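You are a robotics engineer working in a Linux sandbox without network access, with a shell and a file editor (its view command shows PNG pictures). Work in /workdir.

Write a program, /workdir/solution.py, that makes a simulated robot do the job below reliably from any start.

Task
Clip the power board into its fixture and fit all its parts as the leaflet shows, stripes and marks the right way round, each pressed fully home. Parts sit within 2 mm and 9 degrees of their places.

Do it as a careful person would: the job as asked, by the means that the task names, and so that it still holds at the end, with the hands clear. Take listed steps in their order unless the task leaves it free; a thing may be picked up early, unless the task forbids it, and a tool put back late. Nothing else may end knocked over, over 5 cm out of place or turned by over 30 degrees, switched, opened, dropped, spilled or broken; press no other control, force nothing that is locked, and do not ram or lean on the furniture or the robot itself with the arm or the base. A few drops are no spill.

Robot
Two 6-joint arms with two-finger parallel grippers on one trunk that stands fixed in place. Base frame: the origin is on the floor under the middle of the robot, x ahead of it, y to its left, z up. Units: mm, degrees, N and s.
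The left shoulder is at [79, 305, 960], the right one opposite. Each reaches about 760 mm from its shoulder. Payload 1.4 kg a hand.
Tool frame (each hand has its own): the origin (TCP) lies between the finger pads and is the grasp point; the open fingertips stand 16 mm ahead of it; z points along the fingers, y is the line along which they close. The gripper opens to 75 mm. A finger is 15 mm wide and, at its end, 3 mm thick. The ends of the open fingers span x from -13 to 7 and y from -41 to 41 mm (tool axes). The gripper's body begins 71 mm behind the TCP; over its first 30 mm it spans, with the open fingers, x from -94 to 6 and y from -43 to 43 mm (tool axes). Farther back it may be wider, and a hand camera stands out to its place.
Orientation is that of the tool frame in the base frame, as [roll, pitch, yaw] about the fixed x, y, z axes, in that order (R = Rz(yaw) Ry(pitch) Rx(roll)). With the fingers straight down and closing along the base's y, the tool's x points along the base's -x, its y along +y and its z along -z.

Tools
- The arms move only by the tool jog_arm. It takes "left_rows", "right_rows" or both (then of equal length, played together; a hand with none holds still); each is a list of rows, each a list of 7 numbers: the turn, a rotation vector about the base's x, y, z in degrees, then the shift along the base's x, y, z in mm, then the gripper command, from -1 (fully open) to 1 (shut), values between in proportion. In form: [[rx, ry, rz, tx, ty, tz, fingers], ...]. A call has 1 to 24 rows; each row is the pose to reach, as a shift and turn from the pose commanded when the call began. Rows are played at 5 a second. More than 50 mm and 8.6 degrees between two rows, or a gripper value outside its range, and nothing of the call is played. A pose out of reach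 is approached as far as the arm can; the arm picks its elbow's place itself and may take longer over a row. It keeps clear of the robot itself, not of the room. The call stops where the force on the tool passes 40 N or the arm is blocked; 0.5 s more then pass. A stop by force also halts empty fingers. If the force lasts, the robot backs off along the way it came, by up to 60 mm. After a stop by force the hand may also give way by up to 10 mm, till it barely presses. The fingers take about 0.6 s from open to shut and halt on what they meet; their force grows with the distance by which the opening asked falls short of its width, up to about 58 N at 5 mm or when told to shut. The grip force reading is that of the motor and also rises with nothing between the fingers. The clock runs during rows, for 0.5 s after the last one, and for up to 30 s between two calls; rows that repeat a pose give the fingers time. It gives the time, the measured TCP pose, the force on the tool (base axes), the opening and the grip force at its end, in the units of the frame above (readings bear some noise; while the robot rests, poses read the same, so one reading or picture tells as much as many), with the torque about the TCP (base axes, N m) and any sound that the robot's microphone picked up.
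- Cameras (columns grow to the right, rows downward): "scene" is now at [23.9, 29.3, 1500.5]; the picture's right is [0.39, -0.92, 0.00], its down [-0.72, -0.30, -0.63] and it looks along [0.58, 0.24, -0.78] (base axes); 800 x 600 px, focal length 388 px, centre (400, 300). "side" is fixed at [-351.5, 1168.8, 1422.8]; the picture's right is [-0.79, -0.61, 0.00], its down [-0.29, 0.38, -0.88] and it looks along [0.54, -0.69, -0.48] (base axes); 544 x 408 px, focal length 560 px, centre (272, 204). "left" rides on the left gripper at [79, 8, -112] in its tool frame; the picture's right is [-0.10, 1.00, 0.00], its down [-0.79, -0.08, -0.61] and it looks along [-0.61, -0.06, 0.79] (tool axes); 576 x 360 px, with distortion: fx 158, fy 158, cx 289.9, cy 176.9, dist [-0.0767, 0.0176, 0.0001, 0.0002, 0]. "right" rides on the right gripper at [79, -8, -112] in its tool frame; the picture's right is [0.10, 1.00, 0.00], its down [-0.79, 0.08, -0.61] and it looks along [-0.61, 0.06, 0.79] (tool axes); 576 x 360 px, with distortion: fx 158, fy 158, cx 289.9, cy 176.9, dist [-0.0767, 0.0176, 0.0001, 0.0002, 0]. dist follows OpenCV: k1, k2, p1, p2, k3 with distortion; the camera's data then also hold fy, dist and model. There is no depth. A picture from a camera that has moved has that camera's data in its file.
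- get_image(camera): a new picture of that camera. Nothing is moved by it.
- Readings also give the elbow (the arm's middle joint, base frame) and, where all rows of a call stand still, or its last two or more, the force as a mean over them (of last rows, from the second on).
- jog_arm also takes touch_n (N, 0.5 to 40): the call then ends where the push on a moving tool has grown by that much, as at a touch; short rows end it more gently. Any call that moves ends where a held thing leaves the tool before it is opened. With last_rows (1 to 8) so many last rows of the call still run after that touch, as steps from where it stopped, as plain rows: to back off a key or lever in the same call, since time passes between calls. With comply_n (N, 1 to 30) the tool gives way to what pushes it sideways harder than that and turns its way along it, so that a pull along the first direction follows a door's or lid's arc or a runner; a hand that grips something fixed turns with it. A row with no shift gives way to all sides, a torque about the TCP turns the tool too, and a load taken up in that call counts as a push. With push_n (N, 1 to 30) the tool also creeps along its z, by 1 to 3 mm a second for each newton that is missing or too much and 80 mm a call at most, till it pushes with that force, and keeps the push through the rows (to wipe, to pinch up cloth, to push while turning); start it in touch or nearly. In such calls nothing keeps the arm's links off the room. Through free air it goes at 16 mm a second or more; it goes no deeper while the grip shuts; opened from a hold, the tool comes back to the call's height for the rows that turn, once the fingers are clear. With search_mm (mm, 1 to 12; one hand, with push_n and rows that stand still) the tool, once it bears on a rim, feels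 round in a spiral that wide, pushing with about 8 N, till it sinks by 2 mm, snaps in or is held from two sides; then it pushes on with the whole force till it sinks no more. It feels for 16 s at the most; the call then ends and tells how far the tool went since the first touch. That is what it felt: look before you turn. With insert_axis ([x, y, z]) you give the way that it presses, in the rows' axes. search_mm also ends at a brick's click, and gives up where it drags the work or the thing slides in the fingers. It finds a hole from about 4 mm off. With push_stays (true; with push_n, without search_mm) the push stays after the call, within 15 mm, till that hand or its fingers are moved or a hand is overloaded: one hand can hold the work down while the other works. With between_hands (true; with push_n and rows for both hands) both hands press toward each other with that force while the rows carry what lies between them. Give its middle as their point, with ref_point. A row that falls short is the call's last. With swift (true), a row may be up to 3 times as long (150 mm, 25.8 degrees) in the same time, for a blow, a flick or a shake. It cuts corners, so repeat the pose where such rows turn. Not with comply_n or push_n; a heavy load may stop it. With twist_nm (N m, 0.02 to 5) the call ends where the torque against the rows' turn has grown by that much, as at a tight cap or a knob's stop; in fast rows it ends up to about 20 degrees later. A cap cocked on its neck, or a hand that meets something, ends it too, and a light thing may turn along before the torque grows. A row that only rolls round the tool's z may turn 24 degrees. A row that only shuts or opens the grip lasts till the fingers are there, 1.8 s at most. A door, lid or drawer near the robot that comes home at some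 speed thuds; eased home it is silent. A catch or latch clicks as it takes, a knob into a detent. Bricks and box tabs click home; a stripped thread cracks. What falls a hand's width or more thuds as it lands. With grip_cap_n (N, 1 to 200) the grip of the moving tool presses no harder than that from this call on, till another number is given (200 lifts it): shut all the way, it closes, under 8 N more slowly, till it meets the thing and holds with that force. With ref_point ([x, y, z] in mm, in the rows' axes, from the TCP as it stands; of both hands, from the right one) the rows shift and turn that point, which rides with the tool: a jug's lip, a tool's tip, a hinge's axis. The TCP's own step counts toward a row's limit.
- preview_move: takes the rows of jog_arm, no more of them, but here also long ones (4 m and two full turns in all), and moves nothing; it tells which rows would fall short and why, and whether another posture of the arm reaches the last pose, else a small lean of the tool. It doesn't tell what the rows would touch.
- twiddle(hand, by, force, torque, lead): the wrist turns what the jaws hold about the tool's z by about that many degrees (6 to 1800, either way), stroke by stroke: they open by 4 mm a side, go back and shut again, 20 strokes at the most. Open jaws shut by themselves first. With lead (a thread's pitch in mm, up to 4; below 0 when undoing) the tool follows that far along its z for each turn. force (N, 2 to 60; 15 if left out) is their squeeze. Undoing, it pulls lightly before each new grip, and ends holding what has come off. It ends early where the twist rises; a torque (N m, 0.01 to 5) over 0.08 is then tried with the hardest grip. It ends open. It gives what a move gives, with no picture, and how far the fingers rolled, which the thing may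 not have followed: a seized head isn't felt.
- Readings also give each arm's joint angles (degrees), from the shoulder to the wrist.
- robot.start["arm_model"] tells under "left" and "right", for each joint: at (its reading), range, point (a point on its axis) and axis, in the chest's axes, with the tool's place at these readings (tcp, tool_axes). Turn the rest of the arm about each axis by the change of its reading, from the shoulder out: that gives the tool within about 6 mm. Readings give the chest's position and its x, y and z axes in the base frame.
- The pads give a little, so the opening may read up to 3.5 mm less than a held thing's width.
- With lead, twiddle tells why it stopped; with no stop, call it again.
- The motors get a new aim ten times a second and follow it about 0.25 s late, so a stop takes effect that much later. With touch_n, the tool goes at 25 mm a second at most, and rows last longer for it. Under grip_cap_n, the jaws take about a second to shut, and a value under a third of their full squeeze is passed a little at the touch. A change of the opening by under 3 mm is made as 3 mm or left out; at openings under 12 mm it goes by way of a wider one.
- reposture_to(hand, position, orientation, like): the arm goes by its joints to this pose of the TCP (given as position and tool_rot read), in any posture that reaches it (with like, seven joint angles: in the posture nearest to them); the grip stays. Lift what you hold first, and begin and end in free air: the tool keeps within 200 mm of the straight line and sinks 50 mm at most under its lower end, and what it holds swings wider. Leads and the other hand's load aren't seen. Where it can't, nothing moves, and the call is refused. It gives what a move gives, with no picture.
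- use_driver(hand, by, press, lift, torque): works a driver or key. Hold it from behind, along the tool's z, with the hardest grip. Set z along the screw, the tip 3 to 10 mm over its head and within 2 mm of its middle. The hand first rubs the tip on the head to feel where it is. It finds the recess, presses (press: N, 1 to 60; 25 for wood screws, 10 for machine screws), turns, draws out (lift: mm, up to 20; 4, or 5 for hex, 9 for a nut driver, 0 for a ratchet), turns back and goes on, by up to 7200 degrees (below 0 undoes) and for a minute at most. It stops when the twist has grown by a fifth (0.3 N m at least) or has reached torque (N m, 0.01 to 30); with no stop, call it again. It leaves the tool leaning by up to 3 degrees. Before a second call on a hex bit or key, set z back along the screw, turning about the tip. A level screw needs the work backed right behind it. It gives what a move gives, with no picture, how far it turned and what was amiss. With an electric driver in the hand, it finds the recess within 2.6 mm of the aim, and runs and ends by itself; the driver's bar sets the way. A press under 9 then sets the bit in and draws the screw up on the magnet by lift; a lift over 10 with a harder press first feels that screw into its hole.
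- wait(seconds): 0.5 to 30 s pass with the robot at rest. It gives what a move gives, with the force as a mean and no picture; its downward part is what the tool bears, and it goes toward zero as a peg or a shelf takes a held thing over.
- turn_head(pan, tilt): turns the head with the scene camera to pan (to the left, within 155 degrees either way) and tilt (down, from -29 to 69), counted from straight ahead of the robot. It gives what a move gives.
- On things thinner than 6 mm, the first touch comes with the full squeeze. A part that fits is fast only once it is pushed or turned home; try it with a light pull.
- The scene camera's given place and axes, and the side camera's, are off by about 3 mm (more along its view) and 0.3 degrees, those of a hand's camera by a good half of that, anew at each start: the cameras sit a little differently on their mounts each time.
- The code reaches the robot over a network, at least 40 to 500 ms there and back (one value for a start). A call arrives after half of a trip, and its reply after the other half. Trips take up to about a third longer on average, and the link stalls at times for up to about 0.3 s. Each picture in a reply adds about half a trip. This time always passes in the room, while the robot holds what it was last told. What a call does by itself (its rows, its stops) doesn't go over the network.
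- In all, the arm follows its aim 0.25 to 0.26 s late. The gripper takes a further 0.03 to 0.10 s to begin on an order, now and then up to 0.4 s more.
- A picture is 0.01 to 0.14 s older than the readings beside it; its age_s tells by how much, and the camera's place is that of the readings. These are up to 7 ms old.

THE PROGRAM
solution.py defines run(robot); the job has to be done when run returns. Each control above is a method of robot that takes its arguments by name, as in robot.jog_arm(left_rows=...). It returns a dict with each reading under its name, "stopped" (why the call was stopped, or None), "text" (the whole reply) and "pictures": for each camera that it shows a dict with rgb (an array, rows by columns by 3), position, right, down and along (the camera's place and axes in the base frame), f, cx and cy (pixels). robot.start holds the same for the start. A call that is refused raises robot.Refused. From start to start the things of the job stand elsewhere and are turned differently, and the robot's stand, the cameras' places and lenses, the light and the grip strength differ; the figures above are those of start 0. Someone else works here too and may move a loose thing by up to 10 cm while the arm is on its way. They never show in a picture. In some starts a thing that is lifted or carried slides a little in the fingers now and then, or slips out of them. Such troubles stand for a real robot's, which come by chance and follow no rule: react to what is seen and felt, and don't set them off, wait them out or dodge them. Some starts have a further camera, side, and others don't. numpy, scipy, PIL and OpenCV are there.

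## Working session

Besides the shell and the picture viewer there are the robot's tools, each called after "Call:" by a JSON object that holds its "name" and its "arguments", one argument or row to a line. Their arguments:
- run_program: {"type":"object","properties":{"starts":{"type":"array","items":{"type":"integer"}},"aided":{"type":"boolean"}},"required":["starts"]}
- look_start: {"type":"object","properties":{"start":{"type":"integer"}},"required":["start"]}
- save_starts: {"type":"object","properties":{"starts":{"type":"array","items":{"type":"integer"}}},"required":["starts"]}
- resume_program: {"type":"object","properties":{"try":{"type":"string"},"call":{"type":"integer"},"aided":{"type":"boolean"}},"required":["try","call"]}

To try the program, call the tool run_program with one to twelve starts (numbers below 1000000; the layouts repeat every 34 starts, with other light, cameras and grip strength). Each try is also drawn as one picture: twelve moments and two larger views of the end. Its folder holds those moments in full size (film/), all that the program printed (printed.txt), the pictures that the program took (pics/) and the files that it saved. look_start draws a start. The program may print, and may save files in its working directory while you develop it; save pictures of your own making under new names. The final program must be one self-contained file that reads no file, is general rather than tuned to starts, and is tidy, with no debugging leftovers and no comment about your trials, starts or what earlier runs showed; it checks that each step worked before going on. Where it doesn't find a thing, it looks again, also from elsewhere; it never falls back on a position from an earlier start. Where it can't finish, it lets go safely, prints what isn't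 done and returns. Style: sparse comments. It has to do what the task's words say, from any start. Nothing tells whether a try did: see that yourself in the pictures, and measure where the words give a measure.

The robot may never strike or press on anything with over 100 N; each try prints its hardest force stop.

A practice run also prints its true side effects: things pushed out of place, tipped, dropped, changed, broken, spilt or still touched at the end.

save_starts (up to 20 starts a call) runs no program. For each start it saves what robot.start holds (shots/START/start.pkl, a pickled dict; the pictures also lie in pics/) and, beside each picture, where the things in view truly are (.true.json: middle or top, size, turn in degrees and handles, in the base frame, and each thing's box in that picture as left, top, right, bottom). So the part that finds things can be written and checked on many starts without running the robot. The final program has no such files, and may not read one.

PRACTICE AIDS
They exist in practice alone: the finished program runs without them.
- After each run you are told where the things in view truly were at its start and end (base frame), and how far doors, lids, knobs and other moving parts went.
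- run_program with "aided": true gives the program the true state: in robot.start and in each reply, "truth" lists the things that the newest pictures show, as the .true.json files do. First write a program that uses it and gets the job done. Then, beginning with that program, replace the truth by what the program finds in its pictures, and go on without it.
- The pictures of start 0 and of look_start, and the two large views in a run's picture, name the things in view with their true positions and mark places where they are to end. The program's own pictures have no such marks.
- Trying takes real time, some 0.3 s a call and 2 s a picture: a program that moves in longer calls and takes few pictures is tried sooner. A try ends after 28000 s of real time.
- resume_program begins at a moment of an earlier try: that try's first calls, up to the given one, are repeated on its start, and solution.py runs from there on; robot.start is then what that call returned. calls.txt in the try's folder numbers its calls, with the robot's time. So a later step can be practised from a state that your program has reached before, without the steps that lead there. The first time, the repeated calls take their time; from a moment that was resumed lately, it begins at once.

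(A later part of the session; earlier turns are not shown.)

```bash
cd /workdir && cat src/d_robot.py
```

```text
# ---------------------------------------------------------------- the robot and what it knows

class Trouble(Exception):
    """A step did not go as it should."""


class Belief:
    """The joint uncertainty of the arms' errors and the things' poses."""

    def __init__(self):
        self.cov, self.spans = np.zeros((0, 0)), {}

    def reset(self, owner, cov):
        if owner not in self.spans:
            self.spans[owner] = slice(len(self.cov), len(self.cov) + len(cov))
            self.cov = np.pad(self.cov, (0, len(cov)))
        span = self.spans[owner]
        self.cov[span], self.cov[:, span] = 0, 0
        self.cov[span, span] = cov

    def of(self, owner):
        return self.cov[self.spans[owner], self.spans[owner]]

    def blur(self, owner, cov, first=0, keep=1.0):
        span = slice(self.spans[owner].start + first, self.spans[owner].start + first + len(cov))
        self.cov[span] *= keep
        self.cov[:, span] *= keep
        self.cov[span, span] += cov

    def effect(self, owner, J, first=0):
        H, start = np.zeros((6, len(self.cov))), self.spans[owner].start + first
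        H[:, start:start + J.shape[1]] = J
        return H

    def update(self, H, before, after, change):
        K = self.cov @ H.T @ np.linalg.inv(before)
        self.cov -= K @ (before - after) @ K.T
        self.cov = (self.cov + self.cov.T) / 2
        for owner, span in self.spans.items():
            owner.correct(K[span] @ change)


class Thing:
    """Something to be moved; its pose T is given in the tool frame while an arm holds it."""

    def __init__(self, belief, name, kind, T, cov):
        self.belief, self.name, self.kind, self.model = belief, name, kind, kind.model
        self.width, self.slides, self.rivals, self.eyes, self.slot = 0, 0, [], [], None
        self.put(T, cov)

    def put(self, T, cov, holder=None):
        self.T, self.holder, self.gauged = T, holder, None
        self.belief.reset(self, cov)

    def correct(self, change):
        self.T = self.T @ twist(change)

    @property
    def world(self):
        return self.holder.tool @ self.T if self.holder else self.T

    @property
    def middle(self):
        return apply(self.world, self.model.middle)

    @property
    def grasp(self):
        return Grasps(inv(self.T)[None], np.array([self.width]), np.zeros(1))

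    def doubt(self, shift, turn):
        """A spread about the middle, along the axes of the world or of the tool that holds it."""
        return spread(shift, turn, pose(self.T[:3, :3].T, self.model.middle))

    @property
    def doubtful(self):
        return any(score > -40 for _, score in self.rivals)

    def suspect(self, flips, score):
        """Takes further ways in which the part may be turned into account."""
        for F in flips:
            known = np.array([np.eye(4)] + [way for way, _ in self.rivals])
            if angle(F @ self.kind.alike[:, None], known).min() > 20:
                self.rivals.append((F, score))

    def unsettle(self):
        """Allows for a round part having rolled."""
        for S in self.kind.spins(30):
            self.suspect([S], -angle(S, np.eye(4)) / 6)

    def effect(self):
        H = self.belief.effect(self, np.eye(6))
        return H + adjoint(inv(self.T)) @ self.holder.effect() if self.holder else H


TIP = np.array([0.0, 0.0, 12.0])
MIDDLE = pose(None, (450, 0, 760))
WOBBLE = spread(1.3, 0.35, pose(None, (-20, 0, -60)))


class Arm:
    """One arm. Its errors are those of its stand, its joints' zeros, the posture at hand and its camera's seat."""

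    def __init__(self, rig, hand):
        self.rig, self.hand, self.belief = rig, hand, rig.belief
        self.lag, self.lead, self.push = np.zeros(6), np.zeros(6), 0.0
        self.droop, self.friction, self.weight = rad([0, -0.1, -0.12, 0, 0, 0]), FRICTION, 0.0
        self.order, self.q, self.opening, self.strain, self.clamped, self.adrift = None, None, 75.0, np.zeros(6), 0, False
        self.forget()

    def forget(self):
        self.errors, self.calibrated = np.zeros(24), False
        self.belief.reset(self, block_diag(spread(15, 1), np.diag(rad([2.0] * 6) ** 2), WOBBLE, spread(2.5, 0.25)))

    def read(self, reply, anew):
        self.reading = pose(Rotation.from_euler("xyz", reply[self.hand + "_tool_rot"], degrees=True).as_matrix(),
                            reply[self.hand + "_position"])
        self.force, self.gap = np.array(reply[self.hand + "_force"]), reply[self.hand + "_finger_gap"]
        q = inverse(self.hand, self.reading)
        if self.q is not None:
            moved = np.abs(q - self.q)
            keep = math.exp(-deg(moved.sum()) / 90)
            self.errors[12:18] *= keep
            self.belief.blur(self, (1 - keep ** 2) * WOBBLE, 12, keep)
            pull = np.tanh(self.pull(q) / (0.4 * FRICTION))
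            self.lag = np.where(moved > rad(0.6), pull, np.clip(self.lag + (q - self.q) / BACKLASH, -1, 1))
        if anew:
            self.order = self.reading
        self.q, self.bent = q, sag(self.hand, q) - BACKLASH * self.lag - GIVE * self.strain

    def pull(self, q):
        """How far the order leads the joints against their friction."""
        return inverse(self.hand, self.order) - self.droop - self.strain / STIFFNESS - q

    def learn(self, before, share):
        """Puts what the joints fell short by, in a free move from some angles, down to droop and friction."""
        way = np.sign(self.lead)
        short = self.pull(self.q) - way * self.friction
        short *= (way * short > 0) | (way * (self.q - before) > rad(0.3)) & (np.abs(self.lead) > self.friction)
        self.learned(short)
        self.droop = np.clip(self.droop + share * short, -0.015, 0.015)
        self.friction = np.clip(self.friction + 0.4 * share * way * short, 0.7 * FRICTION, 1.6 * FRICTION)

    def learned(self, short):
        pass

    def correct(self, change):
        self.errors += change

    @property
    def stand(self):
        return MIDDLE @ twist(self.errors[:6]) @ inv(MIDDLE)

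    def poses(self, q):
        """Where the tool truly is at these readings."""
        return self.stand @ forward(self.hand, q + self.errors[6:12] + self.bent) @ twist(self.errors[12:18])

    def joints(self, T):
        """The readings at which the tool is truly at these poses."""
        q = inverse(self.hand, inv(self.stand) @ T @ inv(twist(self.errors[12:18]))) - self.errors[6:12]
        return q - (sag(self.hand, q) if q.ndim == 1 else self.bent)

    @property
    def tool(self):
        return self.poses(self.q)

    @property
    def tip(self):
        return apply(self.tool, TIP)

    @property
    def eye(self):
        return apply(self.tool, self.seat[:3, 3])

    @property
    def seat(self):
        return mount(self.hand) @ twist(self.errors[18:])

    def effect(self):
        """How the errors move the tool, in its own frame."""
        frames = links(self.hand, self.q + self.errors[6:12])
        ways, points = axes(self.hand, frames)
        back = inv(frames[-1])
        by_joints = adjoint(back) @ np.vstack([np.cross(points, ways).T, ways.T])
        return self.belief.effect(self, np.hstack([adjoint(back @ MIDDLE), by_joints, np.eye(6)]))

    def play(self, orders, **options):
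        """Runs through poses of the robot's own reckoning; tells whether nothing held it up."""
        for k in range(0, len(orders), 24):
            part = orders[k:k + 24]
            rows = [[*deg(rotvec(T[:3, :3] @ self.order[:3, :3].T)).tolist(), *(T[:3, 3] - self.order[:3, 3]).tolist(), self.squeeze]
                    for T in part]
            reply = self.rig.robot.jog_arm(**{self.hand + "_rows": rows}, **options)
            short = "out of reach" in reply["text"]
            if reply["stopped"] or short:
                self.strain, self.adrift = np.zeros(6), True
                self.rig.take(reply, self)
                if short:
                    self.reset()
            else:
                self.order = part[-1]
                self.rig.take(reply)
            if self.gap < self.clamped - 4:
                raise Trouble(f"the {self.hand} hand lost its hold")
            if reply["stopped"] or short:
                return False
        return True

    def follow(self, path, push=0.0, at=None, **options):
        """Runs through joint angles, leading each joint by its friction, and comes to bear down on a point."""
        most, last, orders = self.friction + BACKLASH, self.q - BACKLASH * self.lag - GIVE * self.strain, []
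        give, before = GIVE + 1 / STIFFNESS, self.strain
        lead = np.clip(inverse(self.hand, self.order) - last - self.droop - give * before, -most, most)
        ways, points = axes(self.hand, links(self.hand, self.q + self.errors[6:12]))
        lever = apply(inv(self.stand), self.tip if at is None else at) - points
        self.strain = np.cross(ways, lever) @ ((self.weight - push) / 1000 * self.stand[2, :3])
        for q, strain in zip(path, np.linspace(before, self.strain, len(path) + 1)[1:]):
            share = np.minimum(np.abs(q - last) / rad(0.08), 1)
            lead, last = lead + share * (most * np.sign(q - last) - lead), q
            orders.append(forward(self.hand, np.clip(q + lead + self.droop + give * strain, *(LIMITS + (0.005, -0.005)).T)))
        self.lead, self.push = lead, push
        return self.play(fill(self.order, orders), **options)

    def glide(self, *goals, step=15, **options):
        """Moves the tool along straight lines."""
        return self.follow([self.joints(T) for T in fill(self.tool, goals, step, step / 3)], **options)

    def settle(self, goal, within=1.0, step=8):
        """Glides to a pose, and makes up for what friction leaves short."""
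        known = self.droop, self.friction
        for k in range(5):
            before = self.q
            if not self.glide(goal, step=step):
                raise Trouble(f"the {self.hand} hand was stopped")
            self.learn(before, 0.35 if k else 0.2)
            if (miss := norm(self.tip - apply(goal, TIP))) < within:
                return
        if miss > 2.5 + within:
            self.adrift, (self.droop, self.friction) = True, known
            raise Trouble(f"the {self.hand} hand doesn't get to where it should")

    def bear(self, push, at=None, where=None):
        """Goes over to a downward force, where the tool stands unless told."""
        rows = int(2 + abs(push - self.push) / 3.5)
        return self.follow([self.joints(self.tool if where is None else where)] * rows, push, at)

    def reset(self):
        """Makes the robot's order known again, in free air; edges away from the trunk if that is refused."""
        robot, self.adrift = self.rig.robot, False
        for _ in range(4):
            self.order, turn = self.reading, Rotation.from_matrix(self.reading[:3, :3]).as_euler("xyz", degrees=True)
            try:
                return self.rig.take(robot.reposture_to(hand=self.hand, position=self.order[:3, 3].tolist(), orientation=turn.tolist(),
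                                                        like=self.rig.reply[self.hand + "_joint angles"]))
            except robot.Refused:
                away = [15, 0, 8] if berth(self.hand, self.q) < 50 else [0, 10 * SIDE[self.hand], 15]
                self.rig.take(robot.jog_arm(**{self.hand + "_rows": [[0, 0, 0, *away, self.squeeze]]}), self)

    @property
    def squeeze(self):
        return float(np.clip(1 - self.opening / 37.5, -1, 1))

    def grip(self, opening, **options):
        self.opening, self.clamped, self.weight = opening, 0, 0.0
        self.play([self.order], **options)


def fill(start, goals, step=49, turn=8.4):
    """Poses along straight lines through the goals, in steps of limited size."""
    poses = []
    for goal in goals:
        d, v = goal[:3, 3] - start[:3, 3], Rotation.from_matrix(goal[:3, :3] @ start[:3, :3].T).as_rotvec()
        n = math.ceil(max(norm(d) / step, deg(norm(v)) / turn, 1))
        poses += [pose(rotation(v * k / n) @ start[:3, :3], start[:3, 3] + d * k / n) for k in range(1, n + 1)]
        start = goal
    return poses


class Rig:
    """The robot's controls and cameras."""

    def __init__(self, robot):
        self.robot, self.reply, self.belief, self.snapped = robot, robot.start, Belief(), False
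        self.arms = {hand: Arm(self, hand) for hand in SIDE}
        self.lenses = {name: Lens(robot.start["pictures"][name]) for name in ("scene", *SIDE)}
        for arm in self.arms.values():
            arm.read(robot.start, True)

    def take(self, reply, stopped=None):
        self.reply = reply
        self.snapped |= "heard: snap" in reply["text"]
        for arm in self.arms.values():
            arm.read(reply, arm is stopped)

    def picture(self, name):
        data = self.robot.get_image(camera=name)["pictures"][name]
        R = Rotation.from_matrix(np.stack([data["right"], data["down"], data["along"]], 1)).as_matrix()
        return Picture(self.lenses[name], data["rgb"], pose(R, data["position"]))
```

```bash
cd /workdir && cat src/f_cell.py
```

```text
# ---------------------------------------------------------------- the bench: looking and moving about

SURE = 60
WINDOWS = np.array([0.0, 1.0, 0.0])


class View:
    """A picture from a hand's camera, good until something moves."""

    def __init__(self, bench, arm):
        self.bench, self.arm, self.shot = bench, arm, bench.rig.picture(arm.hand)

    def picture(self, thing=None):
        return Picture(self.shot.lens, self.shot.rgb, self.arm.tool @ self.arm.seat, self.bench.in_the_way(thing, self.arm))

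    def expect(self, thing, T):
        """How the errors shift a thing against the camera, and how unsure that makes its place in the picture."""
        arm, belief = self.arm, self.bench.belief
        camera = adjoint(inv(arm.seat)) @ arm.effect() + belief.effect(arm, np.eye(6), 18)
        H = thing.effect() - adjoint(inv(T) @ arm.tool @ arm.seat) @ camera
        middle = thing.model.middle
        sight = apply(inv(T) @ arm.tool @ arm.seat, (0, 0, 0)) - middle
        size = thing.model.box.half.max()
        noise = spread(0.15, 0.08 + 8 / size, pose(None, middle))
        noise[:3, :3] += np.outer(sight, sight) * (thing.kind.vague / size) ** 2
        return H, H @ belief.cov @ H.T + noise

    def measure(self, thing, start=None):
        picture, T, model = self.picture(thing), thing.world, thing.model
        cov, size = self.expect(thing, T)[1], model.box.half.max()
        points, root = np.r_[[model.middle], model.box.corners], np.linalg.cholesky(cov)
        moves = np.array([picture.project(apply(T @ twist(d), points)) - picture.project(apply(T, points)) for d in root.T])
        doubt, starts = np.median(np.sqrt((moves ** 2).sum((0, 2)))), [start]
        scales = [s for s in (4, 2.5, 1.5, 0.8) if s < doubt and s < 0.12 * size] + [0, 0]
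        if start is None and doubt > 0.8 + 1.2 * scales[0]:
            sight = thing.middle - self.arm.eye
            search = Search(picture, thing.middle, norm(model.box.half), min(2.5 * doubt * norm(sight) / picture.lens.f, 60), sight)
            turns, depths = (-0.1, 0, 0.1) if size > 90 else (0,), (-0.12, 0, 0.15) if size > 90 and doubt > 12 else (0,)
            for _, found in search.best(model, [shifted(T @ pose(rz(a)), d * sight) for a in turns for d in depths], 1):
                J, off = moves[:, 0], picture.project(apply(found, model.middle)) - picture.project(thing.middle)
                starts += [found if size > 90 else T @ twist(root @ J @ np.linalg.solve(J.T @ J + 0.1 * np.eye(2), off))] * int(norm(off) > 1.5)
        return max((fit(picture, model, T, cov, scales, start) for start in starts), key=lambda found: found.gain)

    def accept(self, thing, found):
        H, cov = self.expect(thing, thing.world)
        self.bench.belief.update(H, cov, found.cov, untwist(inv(thing.world) @ found.T))
        thing.eyes.append(apply(inv(thing.world), self.arm.eye))

    def weigh(self, part):
        """Counts the picture for and against the other ways in which a part may be turned."""
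        picture, T, loose = self.picture(part), part.world, spread(1, 4, pose(None, part.model.middle))
        cov, ways = self.expect(part, T)[1] + loose, [(np.eye(4), 0.0)] + part.rivals
        starts, fits = [self.measure(part).T], [Estimate(T, cov, gain=-np.inf)] * len(ways)
        for start in starts:
            anew = [fit(picture, part.model, T @ F, carried(cov, inv(F)), (0.7, 0, 0), start @ F) for F, _ in ways]
            fits = [max(pair, key=lambda found: found.gain) for pair in zip(fits, anew)]
            best = int(np.argmax([found.gain for found in fits]))
            if best and len(starts) < 2:
                starts.append(fits[best].T @ inv(ways[best][0]))
        scores = np.array([score + found.gain - (0 if part.holder else 30 * part.kind.oddity(found.T)) for (_, score), found in zip(ways, fits)])
        best = int(np.argmax(scores))
        self.bench.weighed(part, ways, fits)
        if fits[best].match < 0.4:
            return
        F = ways[best][0]
        part.rivals = [(inv(F) @ way, score - scores[best]) for k, ((way, _), score) in enumerate(zip(ways, scores))
                       if k != best and score > scores[best] - SURE]
        if best:
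            part.put(part.T @ F, carried(self.bench.belief.of(part) + loose, inv(F)), part.holder)

    def observe(self, thing, least=0.5):
        found = self.measure(thing)
        seen = found.match + min(found.presence, 0.8) / 2 > least + 0.3 and found.presence > 0.2 and found.gain > 600 * (least - 0.55)
        if seen:
            self.accept(thing, found)
        self.bench.note(self, thing, found)
        return seen

    def take_bearings(self):
        """Corrects the arm by the board, if enough of that is in sight."""
        board = self.bench.board
        P = apply(inv(self.arm.tool @ self.arm.seat) @ board.T, [(x, y, 0) for x in (-70, 0, 70) for y in (-45, 0, 45)])
        inside = (np.abs(P[:, :2]) < P[:, 2:] * (1.7, 1.1)).all(1)
        return inside.sum() > 4 and unit(self.arm.eye - board.middle)[2] > 0.35 and self.observe(board, 0.55)

    def in_hand(self, part, T, free=1.0):
        """How a part seems to sit in the camera's own hand, starting from T."""
        found = fit(self.picture(part), part.model, self.arm.tool @ T, free ** 2 * part.doubt((2.5, 0.3, 2.5), (0.5, 6, 0.5)))
        self.bench.note(self, part, found)
        return replace(found, T=inv(self.arm.tool) @ found.T)


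def hidden(model, T, cameras, blockers):
    """The share of a thing that is out of each camera's sight."""
    spots = apply(T, model.middle + CORNERS * model.box.half * 0.6)
    lines = spots[:, None] + (cameras[:, None, None] - spots[:, None]) * np.geomspace(0.05, 0.9, 12)[:, None]
    blocked = clearance(pose(None, lines.reshape(-1, 3)), np.array([(0, 0, 0, 1.5)]), blockers, 1.0) < 0
    return blocked.reshape(lines.shape[:3]).any(2).mean(1)


def parking(hand, loaded):
    """Where an arm waits; with a load, over the table."""
    s = SIDE[hand]
    return inverse(hand, pose(aim(20 * s, 10), (400, 440 * s, 850)) if loaded else pose(aim(75 * s, 10), (150, 610 * s, 1000)))


class Bench:
    """The arms among the things on the table."""

    def __init__(self, robot):
        self.rig = Rig(robot)
        self.arms, self.belief = self.rig.arms, self.rig.belief
        self.fixture, self.board, self.clips, self.mounted = None, None, {}, False
        self.parts, self.furniture, self.leaflet, self.props, self.unknown, self.duds = [], [], [], [], [], []

    def note(self, view, thing, found):
        pass

    def weighed(self, part, ways, fits):
        pass

    def held(self, arm):
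        return next((thing for thing in [self.board] + self.parts if thing and thing.holder is arm), None)

    def loose(self, *skip):
        return [(thing.model, thing.world) for thing in [self.board] + self.parts if thing and thing not in skip]

    def clip_poses(self):
        return [(CLIP, self.fixture.T @ wing(pivot, turn)) for pivot, turn in self.clips.items()]

    def hands(self, *skip):
        return [(gripper(arm.hand, round(arm.gap)), arm.tool) for arm in self.arms.values() if arm not in skip]

    def in_the_way(self, thing, arm):
        """What may hide a thing from an arm's camera."""
        hands = self.hands(arm) + [(gripper(arm.hand, round(arm.gap), False), arm.tool)]
        if thing is self.fixture:
            return hands + self.loose()
        return hands + self.loose(thing, self.board) + (self.clip_poses() if thing is self.board else [])

    def obstacles(self, *skip):
        bolted = [(FIXTURE, self.fixture.T)] + self.clip_poses() if self.fixture else []
        return [(PLINTH, np.eye(4))] + self.furniture + self.leaflet + self.props + self.unknown + bolted + self.loose(*skip)

    def room(self, arm, poses, alone=False):
        """Clearance of a hand and its load at some poses; alone, the other arm doesn't count."""
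        load, balls, other = self.held(arm), bulk(arm.hand, round(max(arm.gap, arm.opening))), self.arms[OTHER[arm.hand]]
        if load:
            balls = np.r_[balls, rim(load.model, load.T)]
        obstacles = self.obstacles(load) + ([] if alone else self.hands(arm))
        room = np.minimum(clearance(poses, balls, obstacles, 40.0), height(poses, balls))
        q = arm.joints(poses)
        return np.min([room, berth(arm.hand, q) + 22] + ([] if alone else [apart(arm.hand, q, other.q)]), 0)

    def detours(self, arm, goal, chances):
        """Joint angles to pass on the way to a goal: the plain ways first, then random ones."""
        start, end = arm.tool, arm.poses(goal)

        def via(T, h, way):
            home = unit((150, 250 * SIDE[arm.hand], 0) - T[:3, 3] * (1, 1, 0))
            return arm.joints(shifted(T, h * (UP, UP + home, 0.3 * UP - T[:3, 2], CHANCE.normal(UP - T[:3, 2]) / 2)[way]))

        for rise, fall, way in ((0, 0, 0), (40, 0, 0), (0, 40, 0), (40, 40, 0), (0, 70, 2), (70, 70, 2), (90, 90, 0), (70, 70, 1),
                                (150, 150, 0), (130, 130, 1), (130, 130, 2)):
            yield [via(T, h, way) for T, h in ((start, rise), (end, fall)) if h]
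        for _ in range(chances):
            first, last = via(start, 60, 3), via(end, 60, 3)
            yield [first, CHANCE.normal(first + CHANCE.random(6) * (last - first), 0.15), last]

    def route(self, arm, goal, chances=0):
        """Rows that lead to some joint angles over everything, slower where there is little room."""
        best = None
        for stops in self.detours(arm, goal, chances):
            stops = np.clip([arm.q, *stops, goal], *LIMITS.T)
            path = np.concatenate([stops[:1]] + [np.linspace(a, b, int(deg(np.abs(b - a).max()) / 2) + 5)[1:] for a, b in zip(stops, stops[1:])])
            poses = arm.poses(path)
            room, P = self.room(arm, poses), poses[:, :3, 3]
            need = np.minimum(np.minimum(room[0] + 0.3 * norm(P - P[0], axis=1), room[-1] + 0.3 * norm(P - P[-1], axis=1)) - 2, 25)
            if best is None or (room - need).min() > best[0]:
                best = (room - need).min(), path, poses, room
            if best[0] >= 0:
                break
        if best[0] < -3:
            return None
        _, path, poses, room = best
        pace = np.clip(1.2 * room[1:], 10, 42)
        rows = np.r_[0, np.cumsum(np.maximum(norm(np.diff(poses[:, :3, 3], axis=0), axis=1), 6 * angle(poses[1:], poses[:-1])) / pace + 1e-6)]
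        at = np.linspace(0, rows[-1], math.ceil(rows[-1]) + 1)[1:]
        return np.stack([np.interp(at, rows, q) for q in path.T], 1)

    def travel(self, arm, goal, opening=None, yielding=False):
        """Takes a hand to a pose, or to joint angles; the other arm makes way if it has to."""
        goal, other = goal if goal.ndim == 1 else arm.joints(goal), self.arms[OTHER[arm.hand]]
        arm.opening = arm.opening if opening is None else opening
        for last in (yielding or bool(self.held(other)), True):
            if arm.adrift and self.room(arm, arm.tool[None])[0] > 8:
                arm.reset()
            path = self.route(arm, goal, 120 if last else 20)
            if path is not None and arm.follow([*path, goal]):
                if arm.adrift or norm(arm.tip - apply(arm.poses(goal), TIP)) > 9:
                    arm.reset()
                    return arm.settle(arm.poses(goal), 3)
                return arm.learn(path[max(len(path) - 3, 0)], 0.08)
            if last:
                break
            self.park(other)
        raise Trouble(f"the {arm.hand} arm has no clear way")

    def park(self, arm):
        goal = parking(arm.hand, self.held(arm))
        if np.abs(arm.q - goal).max() > 0.1:
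            self.travel(arm, goal, yielding=True)

    def make_way(self, arm, place):
        """Parks the other arm if it is near a place."""
        other = self.arms[OTHER[arm.hand]]
        if norm((np.r_[limbs(other.hand, other.q), [other.tip]] - place)[:, :2], axis=1).min() < 190:
            self.park(other)

    def viewpoints(self, arm, place, distances, yaws, leans, rolls=(0,), offs=(12,), asides=(0,)):
        """Reachable tool poses from which the camera sees a place, clear of its own fingers."""
        radial = deg(math.atan2(place[1] - 300 * SIDE[arm.hand], place[0] - 60))
        distance, yaw, lean, roll, off, aside = (g.ravel() for g in np.meshgrid(distances, np.add(yaws, radial), leans, rolls, offs, asides))
        R, sight = aim(yaw, lean, roll), distance[:, None] * (ry(rad(-off)) @ rx(rad(aside)) @ UP)
        poses = pose(R, place - (R @ (mount(arm.hand)[:3, 3] + sight)[..., None])[..., 0])
        return poses[(slack(arm.hand, arm.joints(poses)) > 6) & (height(poses, bulk(arm.hand, 75)) > 25)]

    def vantages(self, arm, thing):
        """Poses for a good look at a thing that adds to the last one, the best first."""
        place, T, size = thing.middle, thing.world, max(norm(thing.model.box.half) / 50, 1)
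        poses = self.viewpoints(arm, place, np.array((120, 160, 210, 270)) * size ** 0.5, range(-90, 91, 30), range(-10, 56, 13),
                                offs=(0, 17), asides=(-30, 0, 30))
        cameras = apply(poses, arm.seat[:3, 3])
        far = norm(place - cameras, axis=1)
        sight = (place - cameras) / far[:, None]
        cost = far / 110 / size + 0.3 * np.abs(arm.joints(poses) - arm.q).max(1) + np.maximum(sight[:, 2] + 0.5, 0) * 3
        cost += 0.6 * np.maximum(sight @ T[:3, 2] + 0.4, 0) + sum(2 * (sight @ unit(place - apply(T, eye))) ** 2 for eye in thing.eyes[-1:])
        cost += 0.8 * sight[:, 2] + 2.5 * np.maximum(sight @ WINDOWS - 0.3, 0)
        uv = self.rig.lenses[arm.hand].project(apply(inv(poses @ arm.seat), apply(T, thing.model.box.corners)))
        cost += np.maximum(np.abs(uv - self.rig.lenses[arm.hand].centre) - (230, 155), 0).max((1, 2)) / 20
        cost += 3 * hidden(thing.model, T, cameras, self.loose(thing, self.board) + self.unknown + self.leaflet)
        return poses[np.argsort(cost)]

    def face(self, arm, thing, shun=()):
        """Takes a hand's camera to a good look at a thing, keeping off some shapes; tells whether there is one."""
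        poses, busy = self.vantages(arm, thing)[:200], self.held(self.arms[OTHER[arm.hand]]) is not None
        room = np.minimum(self.room(arm, poses, not busy), clearance(poses, bulk(arm.hand, round(arm.gap)), shun)) if len(poses) else []
        for last in (busy, True):
            for T in poses[np.greater(room, 24)][:8]:
                if self.route(arm, arm.joints(T)) is not None:
                    self.travel(arm, T)
                    return True
            if last:
                return False
            self.park(self.arms[OTHER[arm.hand]])

    def seat_camera(self, arm):
        """Finds how the camera sits, and how sharp it is, from its view of the open fingers."""
        view, cov = View(self, arm), self.belief.of(arm)[18:, 18:]
        shot, model = view.shot, fingers(round(arm.gap))
        picture = Picture(shot.lens, shot.rgb, arm.seat, [(Model([Solid("black", (-100, 30), 80, (-90, -38))]), np.eye(4))])
        J = -adjoint(arm.seat)
        cov = J @ cov @ J.T + spread(0.1, 0.03)
        found = fit(picture, model, np.eye(4), cov, (2, 1, 0, 0))
        if found.match > 0.6:
            self.belief.update(self.belief.effect(arm, J, 18), cov, found.cov, untwist(found.T))
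            self.focus(Picture(shot.lens, shot.rgb, picture.camera, picture.others), model, found.T)
        return found.match > 0.6

    @staticmethod
    def focus(picture, model, T):
        def match(softness):
            picture.lens.softness = softness
            return fit(picture, model, T, spread(0.2, 0.05), (0,)).match
        picture.lens.softness = max((0.45, 0.6, 0.75, 0.9, 1.1, 1.35), key=match)

    def calibrate(self, arm):
        """Learns an arm's errors by looking at the fixture from several sides."""
        place = self.fixture.T[:3, 3]
        arm.forget()
        poses = self.viewpoints(arm, place, (240, 330), range(-75, 76, 25), (-10, 10, 30, 50), (-20, 0, 20))
        joints = arm.joints(poses[(poses[:, 2, 3] > TABLE + 120) & (self.room(arm, poses, True) > 25)])
        picks = [int(draw(3 * norm(joints - joints.mean(0), axis=1), 1)[0])]
        while len(picks) < min(7, len(joints)):
            picks.append(int(np.argmax(norm(joints[:, None] - joints[picks], axis=2).min(1))))
        seated, seen, first = False, 0, picks[0]
        while picks:
            pick = first if first in picks else min(picks, key=lambda k: np.abs(joints[k] - arm.q).max())
            picks.remove(pick)
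            self.travel(arm, joints[pick], 75)
            seated = seated or self.seat_camera(arm)
            seen += View(self, arm).observe(self.fixture, 0.65 if seen < 2 else 0.5)
            if seen < 3:
                self.belief.blur(arm, spread(2.0, 0.2))
        if seen < 4:
            raise Trouble(f"the {arm.hand} camera can't make out the fixture")
        arm.calibrated = True
```

```bash
cd /workdir && cat src/h_plan.py src/e_grasps.py
```

```text
# ---------------------------------------------------------------- choosing grasps

HANDING = 1.0
TURNS = Rotation.random(1500, random_state=0).as_matrix()


def back(T, distance):
    return T @ pose(None, (0, 0, -distance))


class Planner(Scout):
    def other(self, arm):
        return self.arms[OTHER[arm.hand]]

    def reach(self, arm, part, G, places, spare, leeway=0):
        """What it costs to have each grasp on a part at the best of some places, and which place that is."""
        cost, where = np.full(len(G), np.inf), np.zeros(len(G), int)
        down = np.einsum("pk,gkc->pgc", places[:, 2, :3], G.T[:, :3, 1:3])
        p, g = np.nonzero((np.abs(down[..., 0]) < 0.45) & (down[..., 1] < -0.3))
        p, g = np.array([p, g])[:, draw(G.cost[g], 20000)]
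        W = places[p] @ G.T[g]
        free = np.minimum(slack(arm.hand, arm.joints(W)), slack(arm.hand, arm.joints(shifted(W, 25 * UP))) + 2) - leeway
        own = np.where(free > 1, 2.5 / np.maximum(free, 1), np.inf) + 3 * down[p, g, 0] ** 2
        for width in np.unique(G.width):
            balls = bulk(arm.hand, width + spare, leeway)
            which = np.flatnonzero(G.width[g] == width)
            own[which] += 0.3 * tight(height(W[which], balls), 0.3)
            order = which[draw(own[which] + G.cost[g[which]], len(which))]
            own[order[800:]], which = np.inf, order[:800][np.isfinite(own[order[:800]])]
            own[which] += tight(clearance(W[which], balls, self.obstacles(part), 8.0), 0.7)
        order = np.argsort(-own)
        cost[g[order]], where[g[order]] = own[order], p[order]
        return cost, where

    def fitting(self, arm, part, goal, G, leeway=0):
        if part.name == "fuse":
            G = replace(G, cost=np.where(G.width > 20, G.cost, np.inf))
        cost, where = self.reach(arm, part, G, goal @ part.kind.alike, 6, leeway)
        return np.where(np.isfinite(G.cost), cost, np.inf), where

    def onward(self, arm, part, goal, G, depth):
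        """The grasps that lead to a goal with no more than so many hand-overs, with the cost of the rest."""
        direct = G.plus(self.fitting(arm, part, goal, G, 4)[0])
        if not depth or not len(G):
            return direct
        takers = self.onward(self.arms[OTHER[arm.hand]], part, goal, grasps(part.kind), depth - 1).sample(110)
        some = G.sample(110)
        handed = some.plus(HANDING + (together(arm.hand, some, takers) + takers.cost).min(1, initial=np.inf))
        return Grasps.join([direct, handed]).plus(0)

    def picks(self, arm, part):
        G = grasps(part.kind)
        return G.plus(self.reach(arm, part, G, part.T[None], 13)[0])

    def rough_picks(self, arm, part):
        """Grasps that need not be square to a part: the fingers turn it as they shut."""
        sets = []
        for turn in (0,) if part is self.board else (-28, -14, 0, 14, 28):
            twisted = turned(part.T, rz(rad(turn)), part.middle)
            for G in (grasps(part.kind), grasps(part.kind, True)):
                G = G.plus(self.reach(arm, part, G, twisted[None], 13 + abs(turn) // 3)[0] + abs(turn) / 20)[:40]
                G.T = inv(part.T) @ twisted @ G.T
                sets.append(G[[clearance(T[None], bulk(arm.hand, min(width + 15 + abs(turn) // 3, 75)), [(part.model, np.eye(4))])[0] > 2.5
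                               for T, width in zip(G.T, G.width)]])
        return Grasps.join(sets).plus(0)

    def first_grasp(self, part, goal):
        """The cost, the hand and the grasp with which a part is best taken up on its way to a goal."""
        picks, best = {arm: self.picks(arm, part) for arm in self.arms.values()}, (np.inf, None, None)
        for depth, enough in enumerate((2.0, 3.5, 0) if part is not self.board else (0,)):
            for arm, G in picks.items():
                G = self.onward(arm, part, goal, G, depth)
                if len(G) and G.cost[0] < best[0]:
                    best = G.cost[0], arm, G[:1]
            if best[0] < enough:
                break
        return best

    def best_place(self, part, goal, places):
        """From which of some places a part is best taken to its goal, and at what cost."""
        best = np.inf, places[0]
        for depth, enough in enumerate((2.5, 0) if part is not self.board else (0,)):
            for arm in self.arms.values():
                G = self.onward(arm, part, goal, grasps(part.kind), depth).sample(400)
                cost, where = self.reach(arm, part, G, places, 13, 3)
                if (cost + G.cost).min(initial=np.inf) < best[0]:
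                    best = (cost + G.cost).min(), places[where[np.argmin(cost + G.cost)]]
            if best[0] < enough:
                break
        return best

    def takings(self, part, goal):
        """The grasps with which the other hand may take a part over."""
        giver, taker, G = part.holder, self.other(part.holder), grasps(part.kind)
        direct = self.onward(taker, part, goal, G, 0).sample(1500)
        direct = direct.plus(HANDING + together(giver.hand, part.grasp, direct)[0])
        if direct.cost.min(initial=np.inf) < 4:
            return direct.sample(12)
        some = G.sample(2000)
        some = self.onward(taker, part, goal, some.plus(HANDING + together(giver.hand, part.grasp, some)[0]), 1)
        return Grasps.join([direct, some]).sample(12)

    def showings(self, part):
        """Poses of the other hand, in a held part's frame, from which it sees what the holder's own camera can't."""
        arm, helper, n = part.holder, self.other(part.holder), 1500
        R, middle = TURNS[CHANCE.permutation(len(TURNS))[:n]], part.model.middle
        sight = (R @ ry(rad(CHANCE.uniform(-28, -8, n))) @ rx(rad(CHANCE.uniform(-20, 20, n))))[:, :, 2]
        far = CHANCE.uniform(95, 150, n)
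        cameras = middle - far[:, None] * sight
        T, holder = pose(R, cameras) @ inv(helper.seat), [(gripper(arm.hand, part.width), inv(part.T))]
        own = unit(middle - apply(inv(part.T), arm.seat[:3, 3]))
        cost = far / 80 + 3 * hidden(part.model, np.eye(4), cameras, holder) + 3 * (sight @ own) ** 2 - np.abs(sight @ part.T[1, :3])
        cost += sum(1.5 * np.maximum(sight @ unit(middle - eye), 0) ** 4 for eye in part.eyes[-3:])
        cost += np.maximum(sight[:, 2] + 0.55, 0) * (2.5 if part.doubtful or part.kind.axis == 2 else 0.8)
        cost += np.where(clearance(T, bulk(helper.hand, round(helper.gap)), holder + [(part.model, np.eye(4))]) > 22, 0, np.inf)
        return Grasps(T, np.full(n, round(helper.gap)), np.zeros(n)).plus(cost)[:60]

    def meetings(self, part, options, distance):
        """Poses of the holder, each with an option that the other hand can get to from some distance back; the best first."""
        giver, taker = part.holder, self.other(part.holder)
        spots = np.array(list(itertools.product((300, 370, 440), (-110, 0, 110), (TABLE + 90, TABLE + 140))))
        places = pose(TURNS, spots[:, None]).reshape(-1, 4, 4) @ pose(None, -part.model.middle)
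        places = places[slack(giver.hand, giver.joints(places @ inv(part.T))) > 10]
        places, options = places[CHANCE.integers(len(places), size=40000)], options[CHANCE.integers(len(options), size=40000)]
        A, B = places @ inv(part.T), places @ options.T
        qa, qb = giver.joints(A), taker.joints(B)
        free = np.minimum(slack(giver.hand, qa), slack(taker.hand, qb))
        over = np.abs(apply(inv(self.fixture.T), places[:, :3, 3])[:, :2]) < (130, 95)
        cost = options.cost + 12 / np.maximum(free, 1e-3) + 0.7 * (A[:, 2, 2] + (B @ taker.seat)[:, 2, 2]) + places[:, 2, 3] / 250
        cost += 0.3 * over.all(1) + 0.15 * np.abs(qa - giver.q).max(1)
        best = np.argsort(cost)[:min(300, (free > 8).sum())]
        A, B, options = A[best], B[best], options[best]
        ok = apart(giver.hand, qa[best], qb[best]) > 20
        for arm, T, gap in ((giver, A, part.width), (taker, B, min(options.width.max(initial=0) + 16, 75))):
            for poses in (T, back(T, distance)):
                balls = bulk(arm.hand, gap)
                ok &= (slack(arm.hand, arm.joints(poses)) > 5) & (height(poses, balls) > 28)
                ok &= clearance(poses, balls, self.obstacles(part)) > 26
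        return [(A[k], options[[k]]) for k in np.flatnonzero(ok)[:10]]



# ---------------------------------------------------------------- room and grasps

def clearance(poses, balls, obstacles, most=30.0):
    """How far balls that ride on each of some poses stay from the obstacles, up to a most."""
    P = apply(poses, balls[:, :3]).reshape(-1, 3).astype(np.float32)
    radii = np.tile(balls[:, 3], len(poses))
    gaps = np.full(len(P), most)
    for model, T in obstacles:
        Q = apply(inv(T), P)
        close = np.flatnonzero((np.abs(Q - model.box.centre) - model.box.half).max(1) - radii < gaps)
        if len(close):
            gaps[close] = np.minimum(gaps[close], model.distance(Q[close]) - radii[close])
    return gaps.reshape(len(poses), -1).min(1) if len(poses) else gaps


def height(poses, balls):
    return (poses[:, 2, :3] @ balls[:, :3].T - balls[:, 3]).min(1) + poses[:, 2, 3] - TABLE


def apart(hand, q, other):
    """Room between the arms' links, at joint angles of one and of the other."""
    gaps = norm(limbs(hand, q)[..., None, :] - limbs(OTHER[hand], other)[..., None, :, :], axis=-1) - 85
    gaps[..., -2:, -2:] = np.inf
    return gaps.min((-1, -2))


def rim(model, T):
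    """Small balls on the edges of a thing."""
    P = np.concatenate([model.hull[::len(model.hull) // 24 + 1], model.box.corners * 0.5 + model.middle * 0.5])
    if model.box.half.max() > 50:
        P = np.concatenate([P, [(x, y, -0.8) for x in np.linspace(-100, 100, 11) for y in np.linspace(-65, 65, 8)]])
    return np.c_[apply(T, P), np.zeros(len(P))]


@dataclass
class Grasps:
    """Tool poses in a part's frame, the part's width there, and what each costs."""
    T: np.ndarray
    width: np.ndarray
    cost: np.ndarray

    def __getitem__(self, which):
        return Grasps(self.T[which], self.width[which], self.cost[which])

    def __len__(self):
        return len(self.T)

    def plus(self, cost):
        """These grasps with a further cost, the cheapest first, without the impossible ones."""
        total = self.cost + cost
        return Grasps(self.T, self.width, total)[np.argsort(total)[:np.isfinite(total).sum()]]

    def sample(self, n):
        return self[draw(self.cost, n)]

    @staticmethod
    def join(sets):
        return Grasps(*(np.concatenate([getattr(s, name) for s in sets]) for name in ("T", "width", "cost")))


CHANCE = np.random.default_rng(0)


def draw(costs, n):
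    """Which n to look into: mostly cheap ones."""
    return np.argsort(costs - 0.3 * CHANCE.gumbel(size=len(costs)))[:n]


def tight(gap, least):
    return np.where(gap > least, (2.2 / np.maximum(gap - least + 1.5, 1)) ** 2, np.inf)


def together(hand, givers, takers):
    """The cost of both grippers being on a part, for each pair of grasps."""
    rel = inv(givers.T)[:, None] @ takers.T
    gaps = np.where(rel[..., 2, 2] < 0.6, 8.0, -1.0)
    for a, b in itertools.product(np.unique(givers.width), np.unique(takers.width)):
        for own, other, count in ((a, b + 10, 16), (a + 6, b, 16), (a, b + 10, None), (a + 6, b, None)):
            which = (gaps > 3) & (givers.width == a)[:, None] & (takers.width == b)
            room = clearance(rel[which], bulk(OTHER[hand], other)[:count], [(gripper(hand, own), np.eye(4))], 8.0)
            gaps[which] = np.minimum(gaps[which], room)
    return tight(gaps, 3)


def weakness(kind, face, T):
    """From 0 for a full grip to over 1 for one that can't be trusted."""
    u, v = (face.across + 1) % 3, (face.across + 2) % 3
    steps = np.linspace(-0.92, 0.92, 12)
    spots = np.tile(face.centre, (144, 1))
    spots[:, [u, v]] += np.array(list(itertools.product(steps, steps))) * face.half[[u, v]]
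    x, _, z = np.moveaxis(apply(inv(T), spots), -1, 0)
    touch = (z < 16) & (z > -4) & (x < EDGE) & (x > FINGER[0][1] + 0.9 * (z - 16))
    count = touch.sum(1) + 1e-6
    centre = touch @ spots / count[:, None]
    reach = np.sqrt(np.maximum(touch @ (spots * spots).sum(1) / count - (centre * centre).sum(1), 1e-6))
    narrow = min(face.half[u], face.half[v])
    area = count / 36 * face.half[u] * face.half[v] * max(3.5 / narrow, 1)
    off = norm((centre - kind.model.middle)[:, [k for k in (u, v) if k != 2]], axis=1) * (kind is not BOARD)
    return (2.0 / reach) ** 2 + (35 / area) ** 2 + (off / 9) ** 2


@lru_cache(None)
def grasps(kind, rough=False):
    """Ways to hold a part; the rough ones, end to end, only serve to move it on the table."""
    sets = []
    for face in (kind.ends, *kind.makeshift) if rough else kind.pinches:
        a, u, v = face.across, (face.across + 1) % 3, (face.across + 2) % 3
        n = 12000 if kind.axis is None and kind is not BOARD else 60000
        turn, flip = CHANCE.uniform(0, 2 * math.pi, n), CHANCE.choice((-1, 1), n)
        y, z = flip[:, None] * np.eye(3)[a], np.outer(np.cos(turn), np.eye(3)[u]) + np.outer(np.sin(turn), np.eye(3)[v])
        x = np.cross(y, z)
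        tip = face.centre + CHANCE.uniform(-1, 1, (n, 3)) * np.maximum(face.half, 7) * (np.arange(3) != a)
        T, width = pose(np.stack([x, y, z], -1), tip - 16 * z - 0.75 * x), round(2 * face.half[a])
        cost = np.concatenate([weakness(kind, face, some) for some in np.array_split(T, n // 3000)])
        found = Grasps(T, np.full(n, width), cost + rough)[(cost < 1.3) & (((tip - face.centre) * z).sum(1) < 9)]
        found = found[np.concatenate([clearance(some, bulk("left", width), [(kind.model, np.eye(4))], 1.0) > -1.2
                                      for some in np.array_split(found.T, n // 3000)])]
        if kind.axis is not None:
            found.T = pose(about(kind.axis, CHANCE.uniform(0, math.pi, len(found)))) @ found.T
        sets.append(found)
    return Grasps.join(sets)
```

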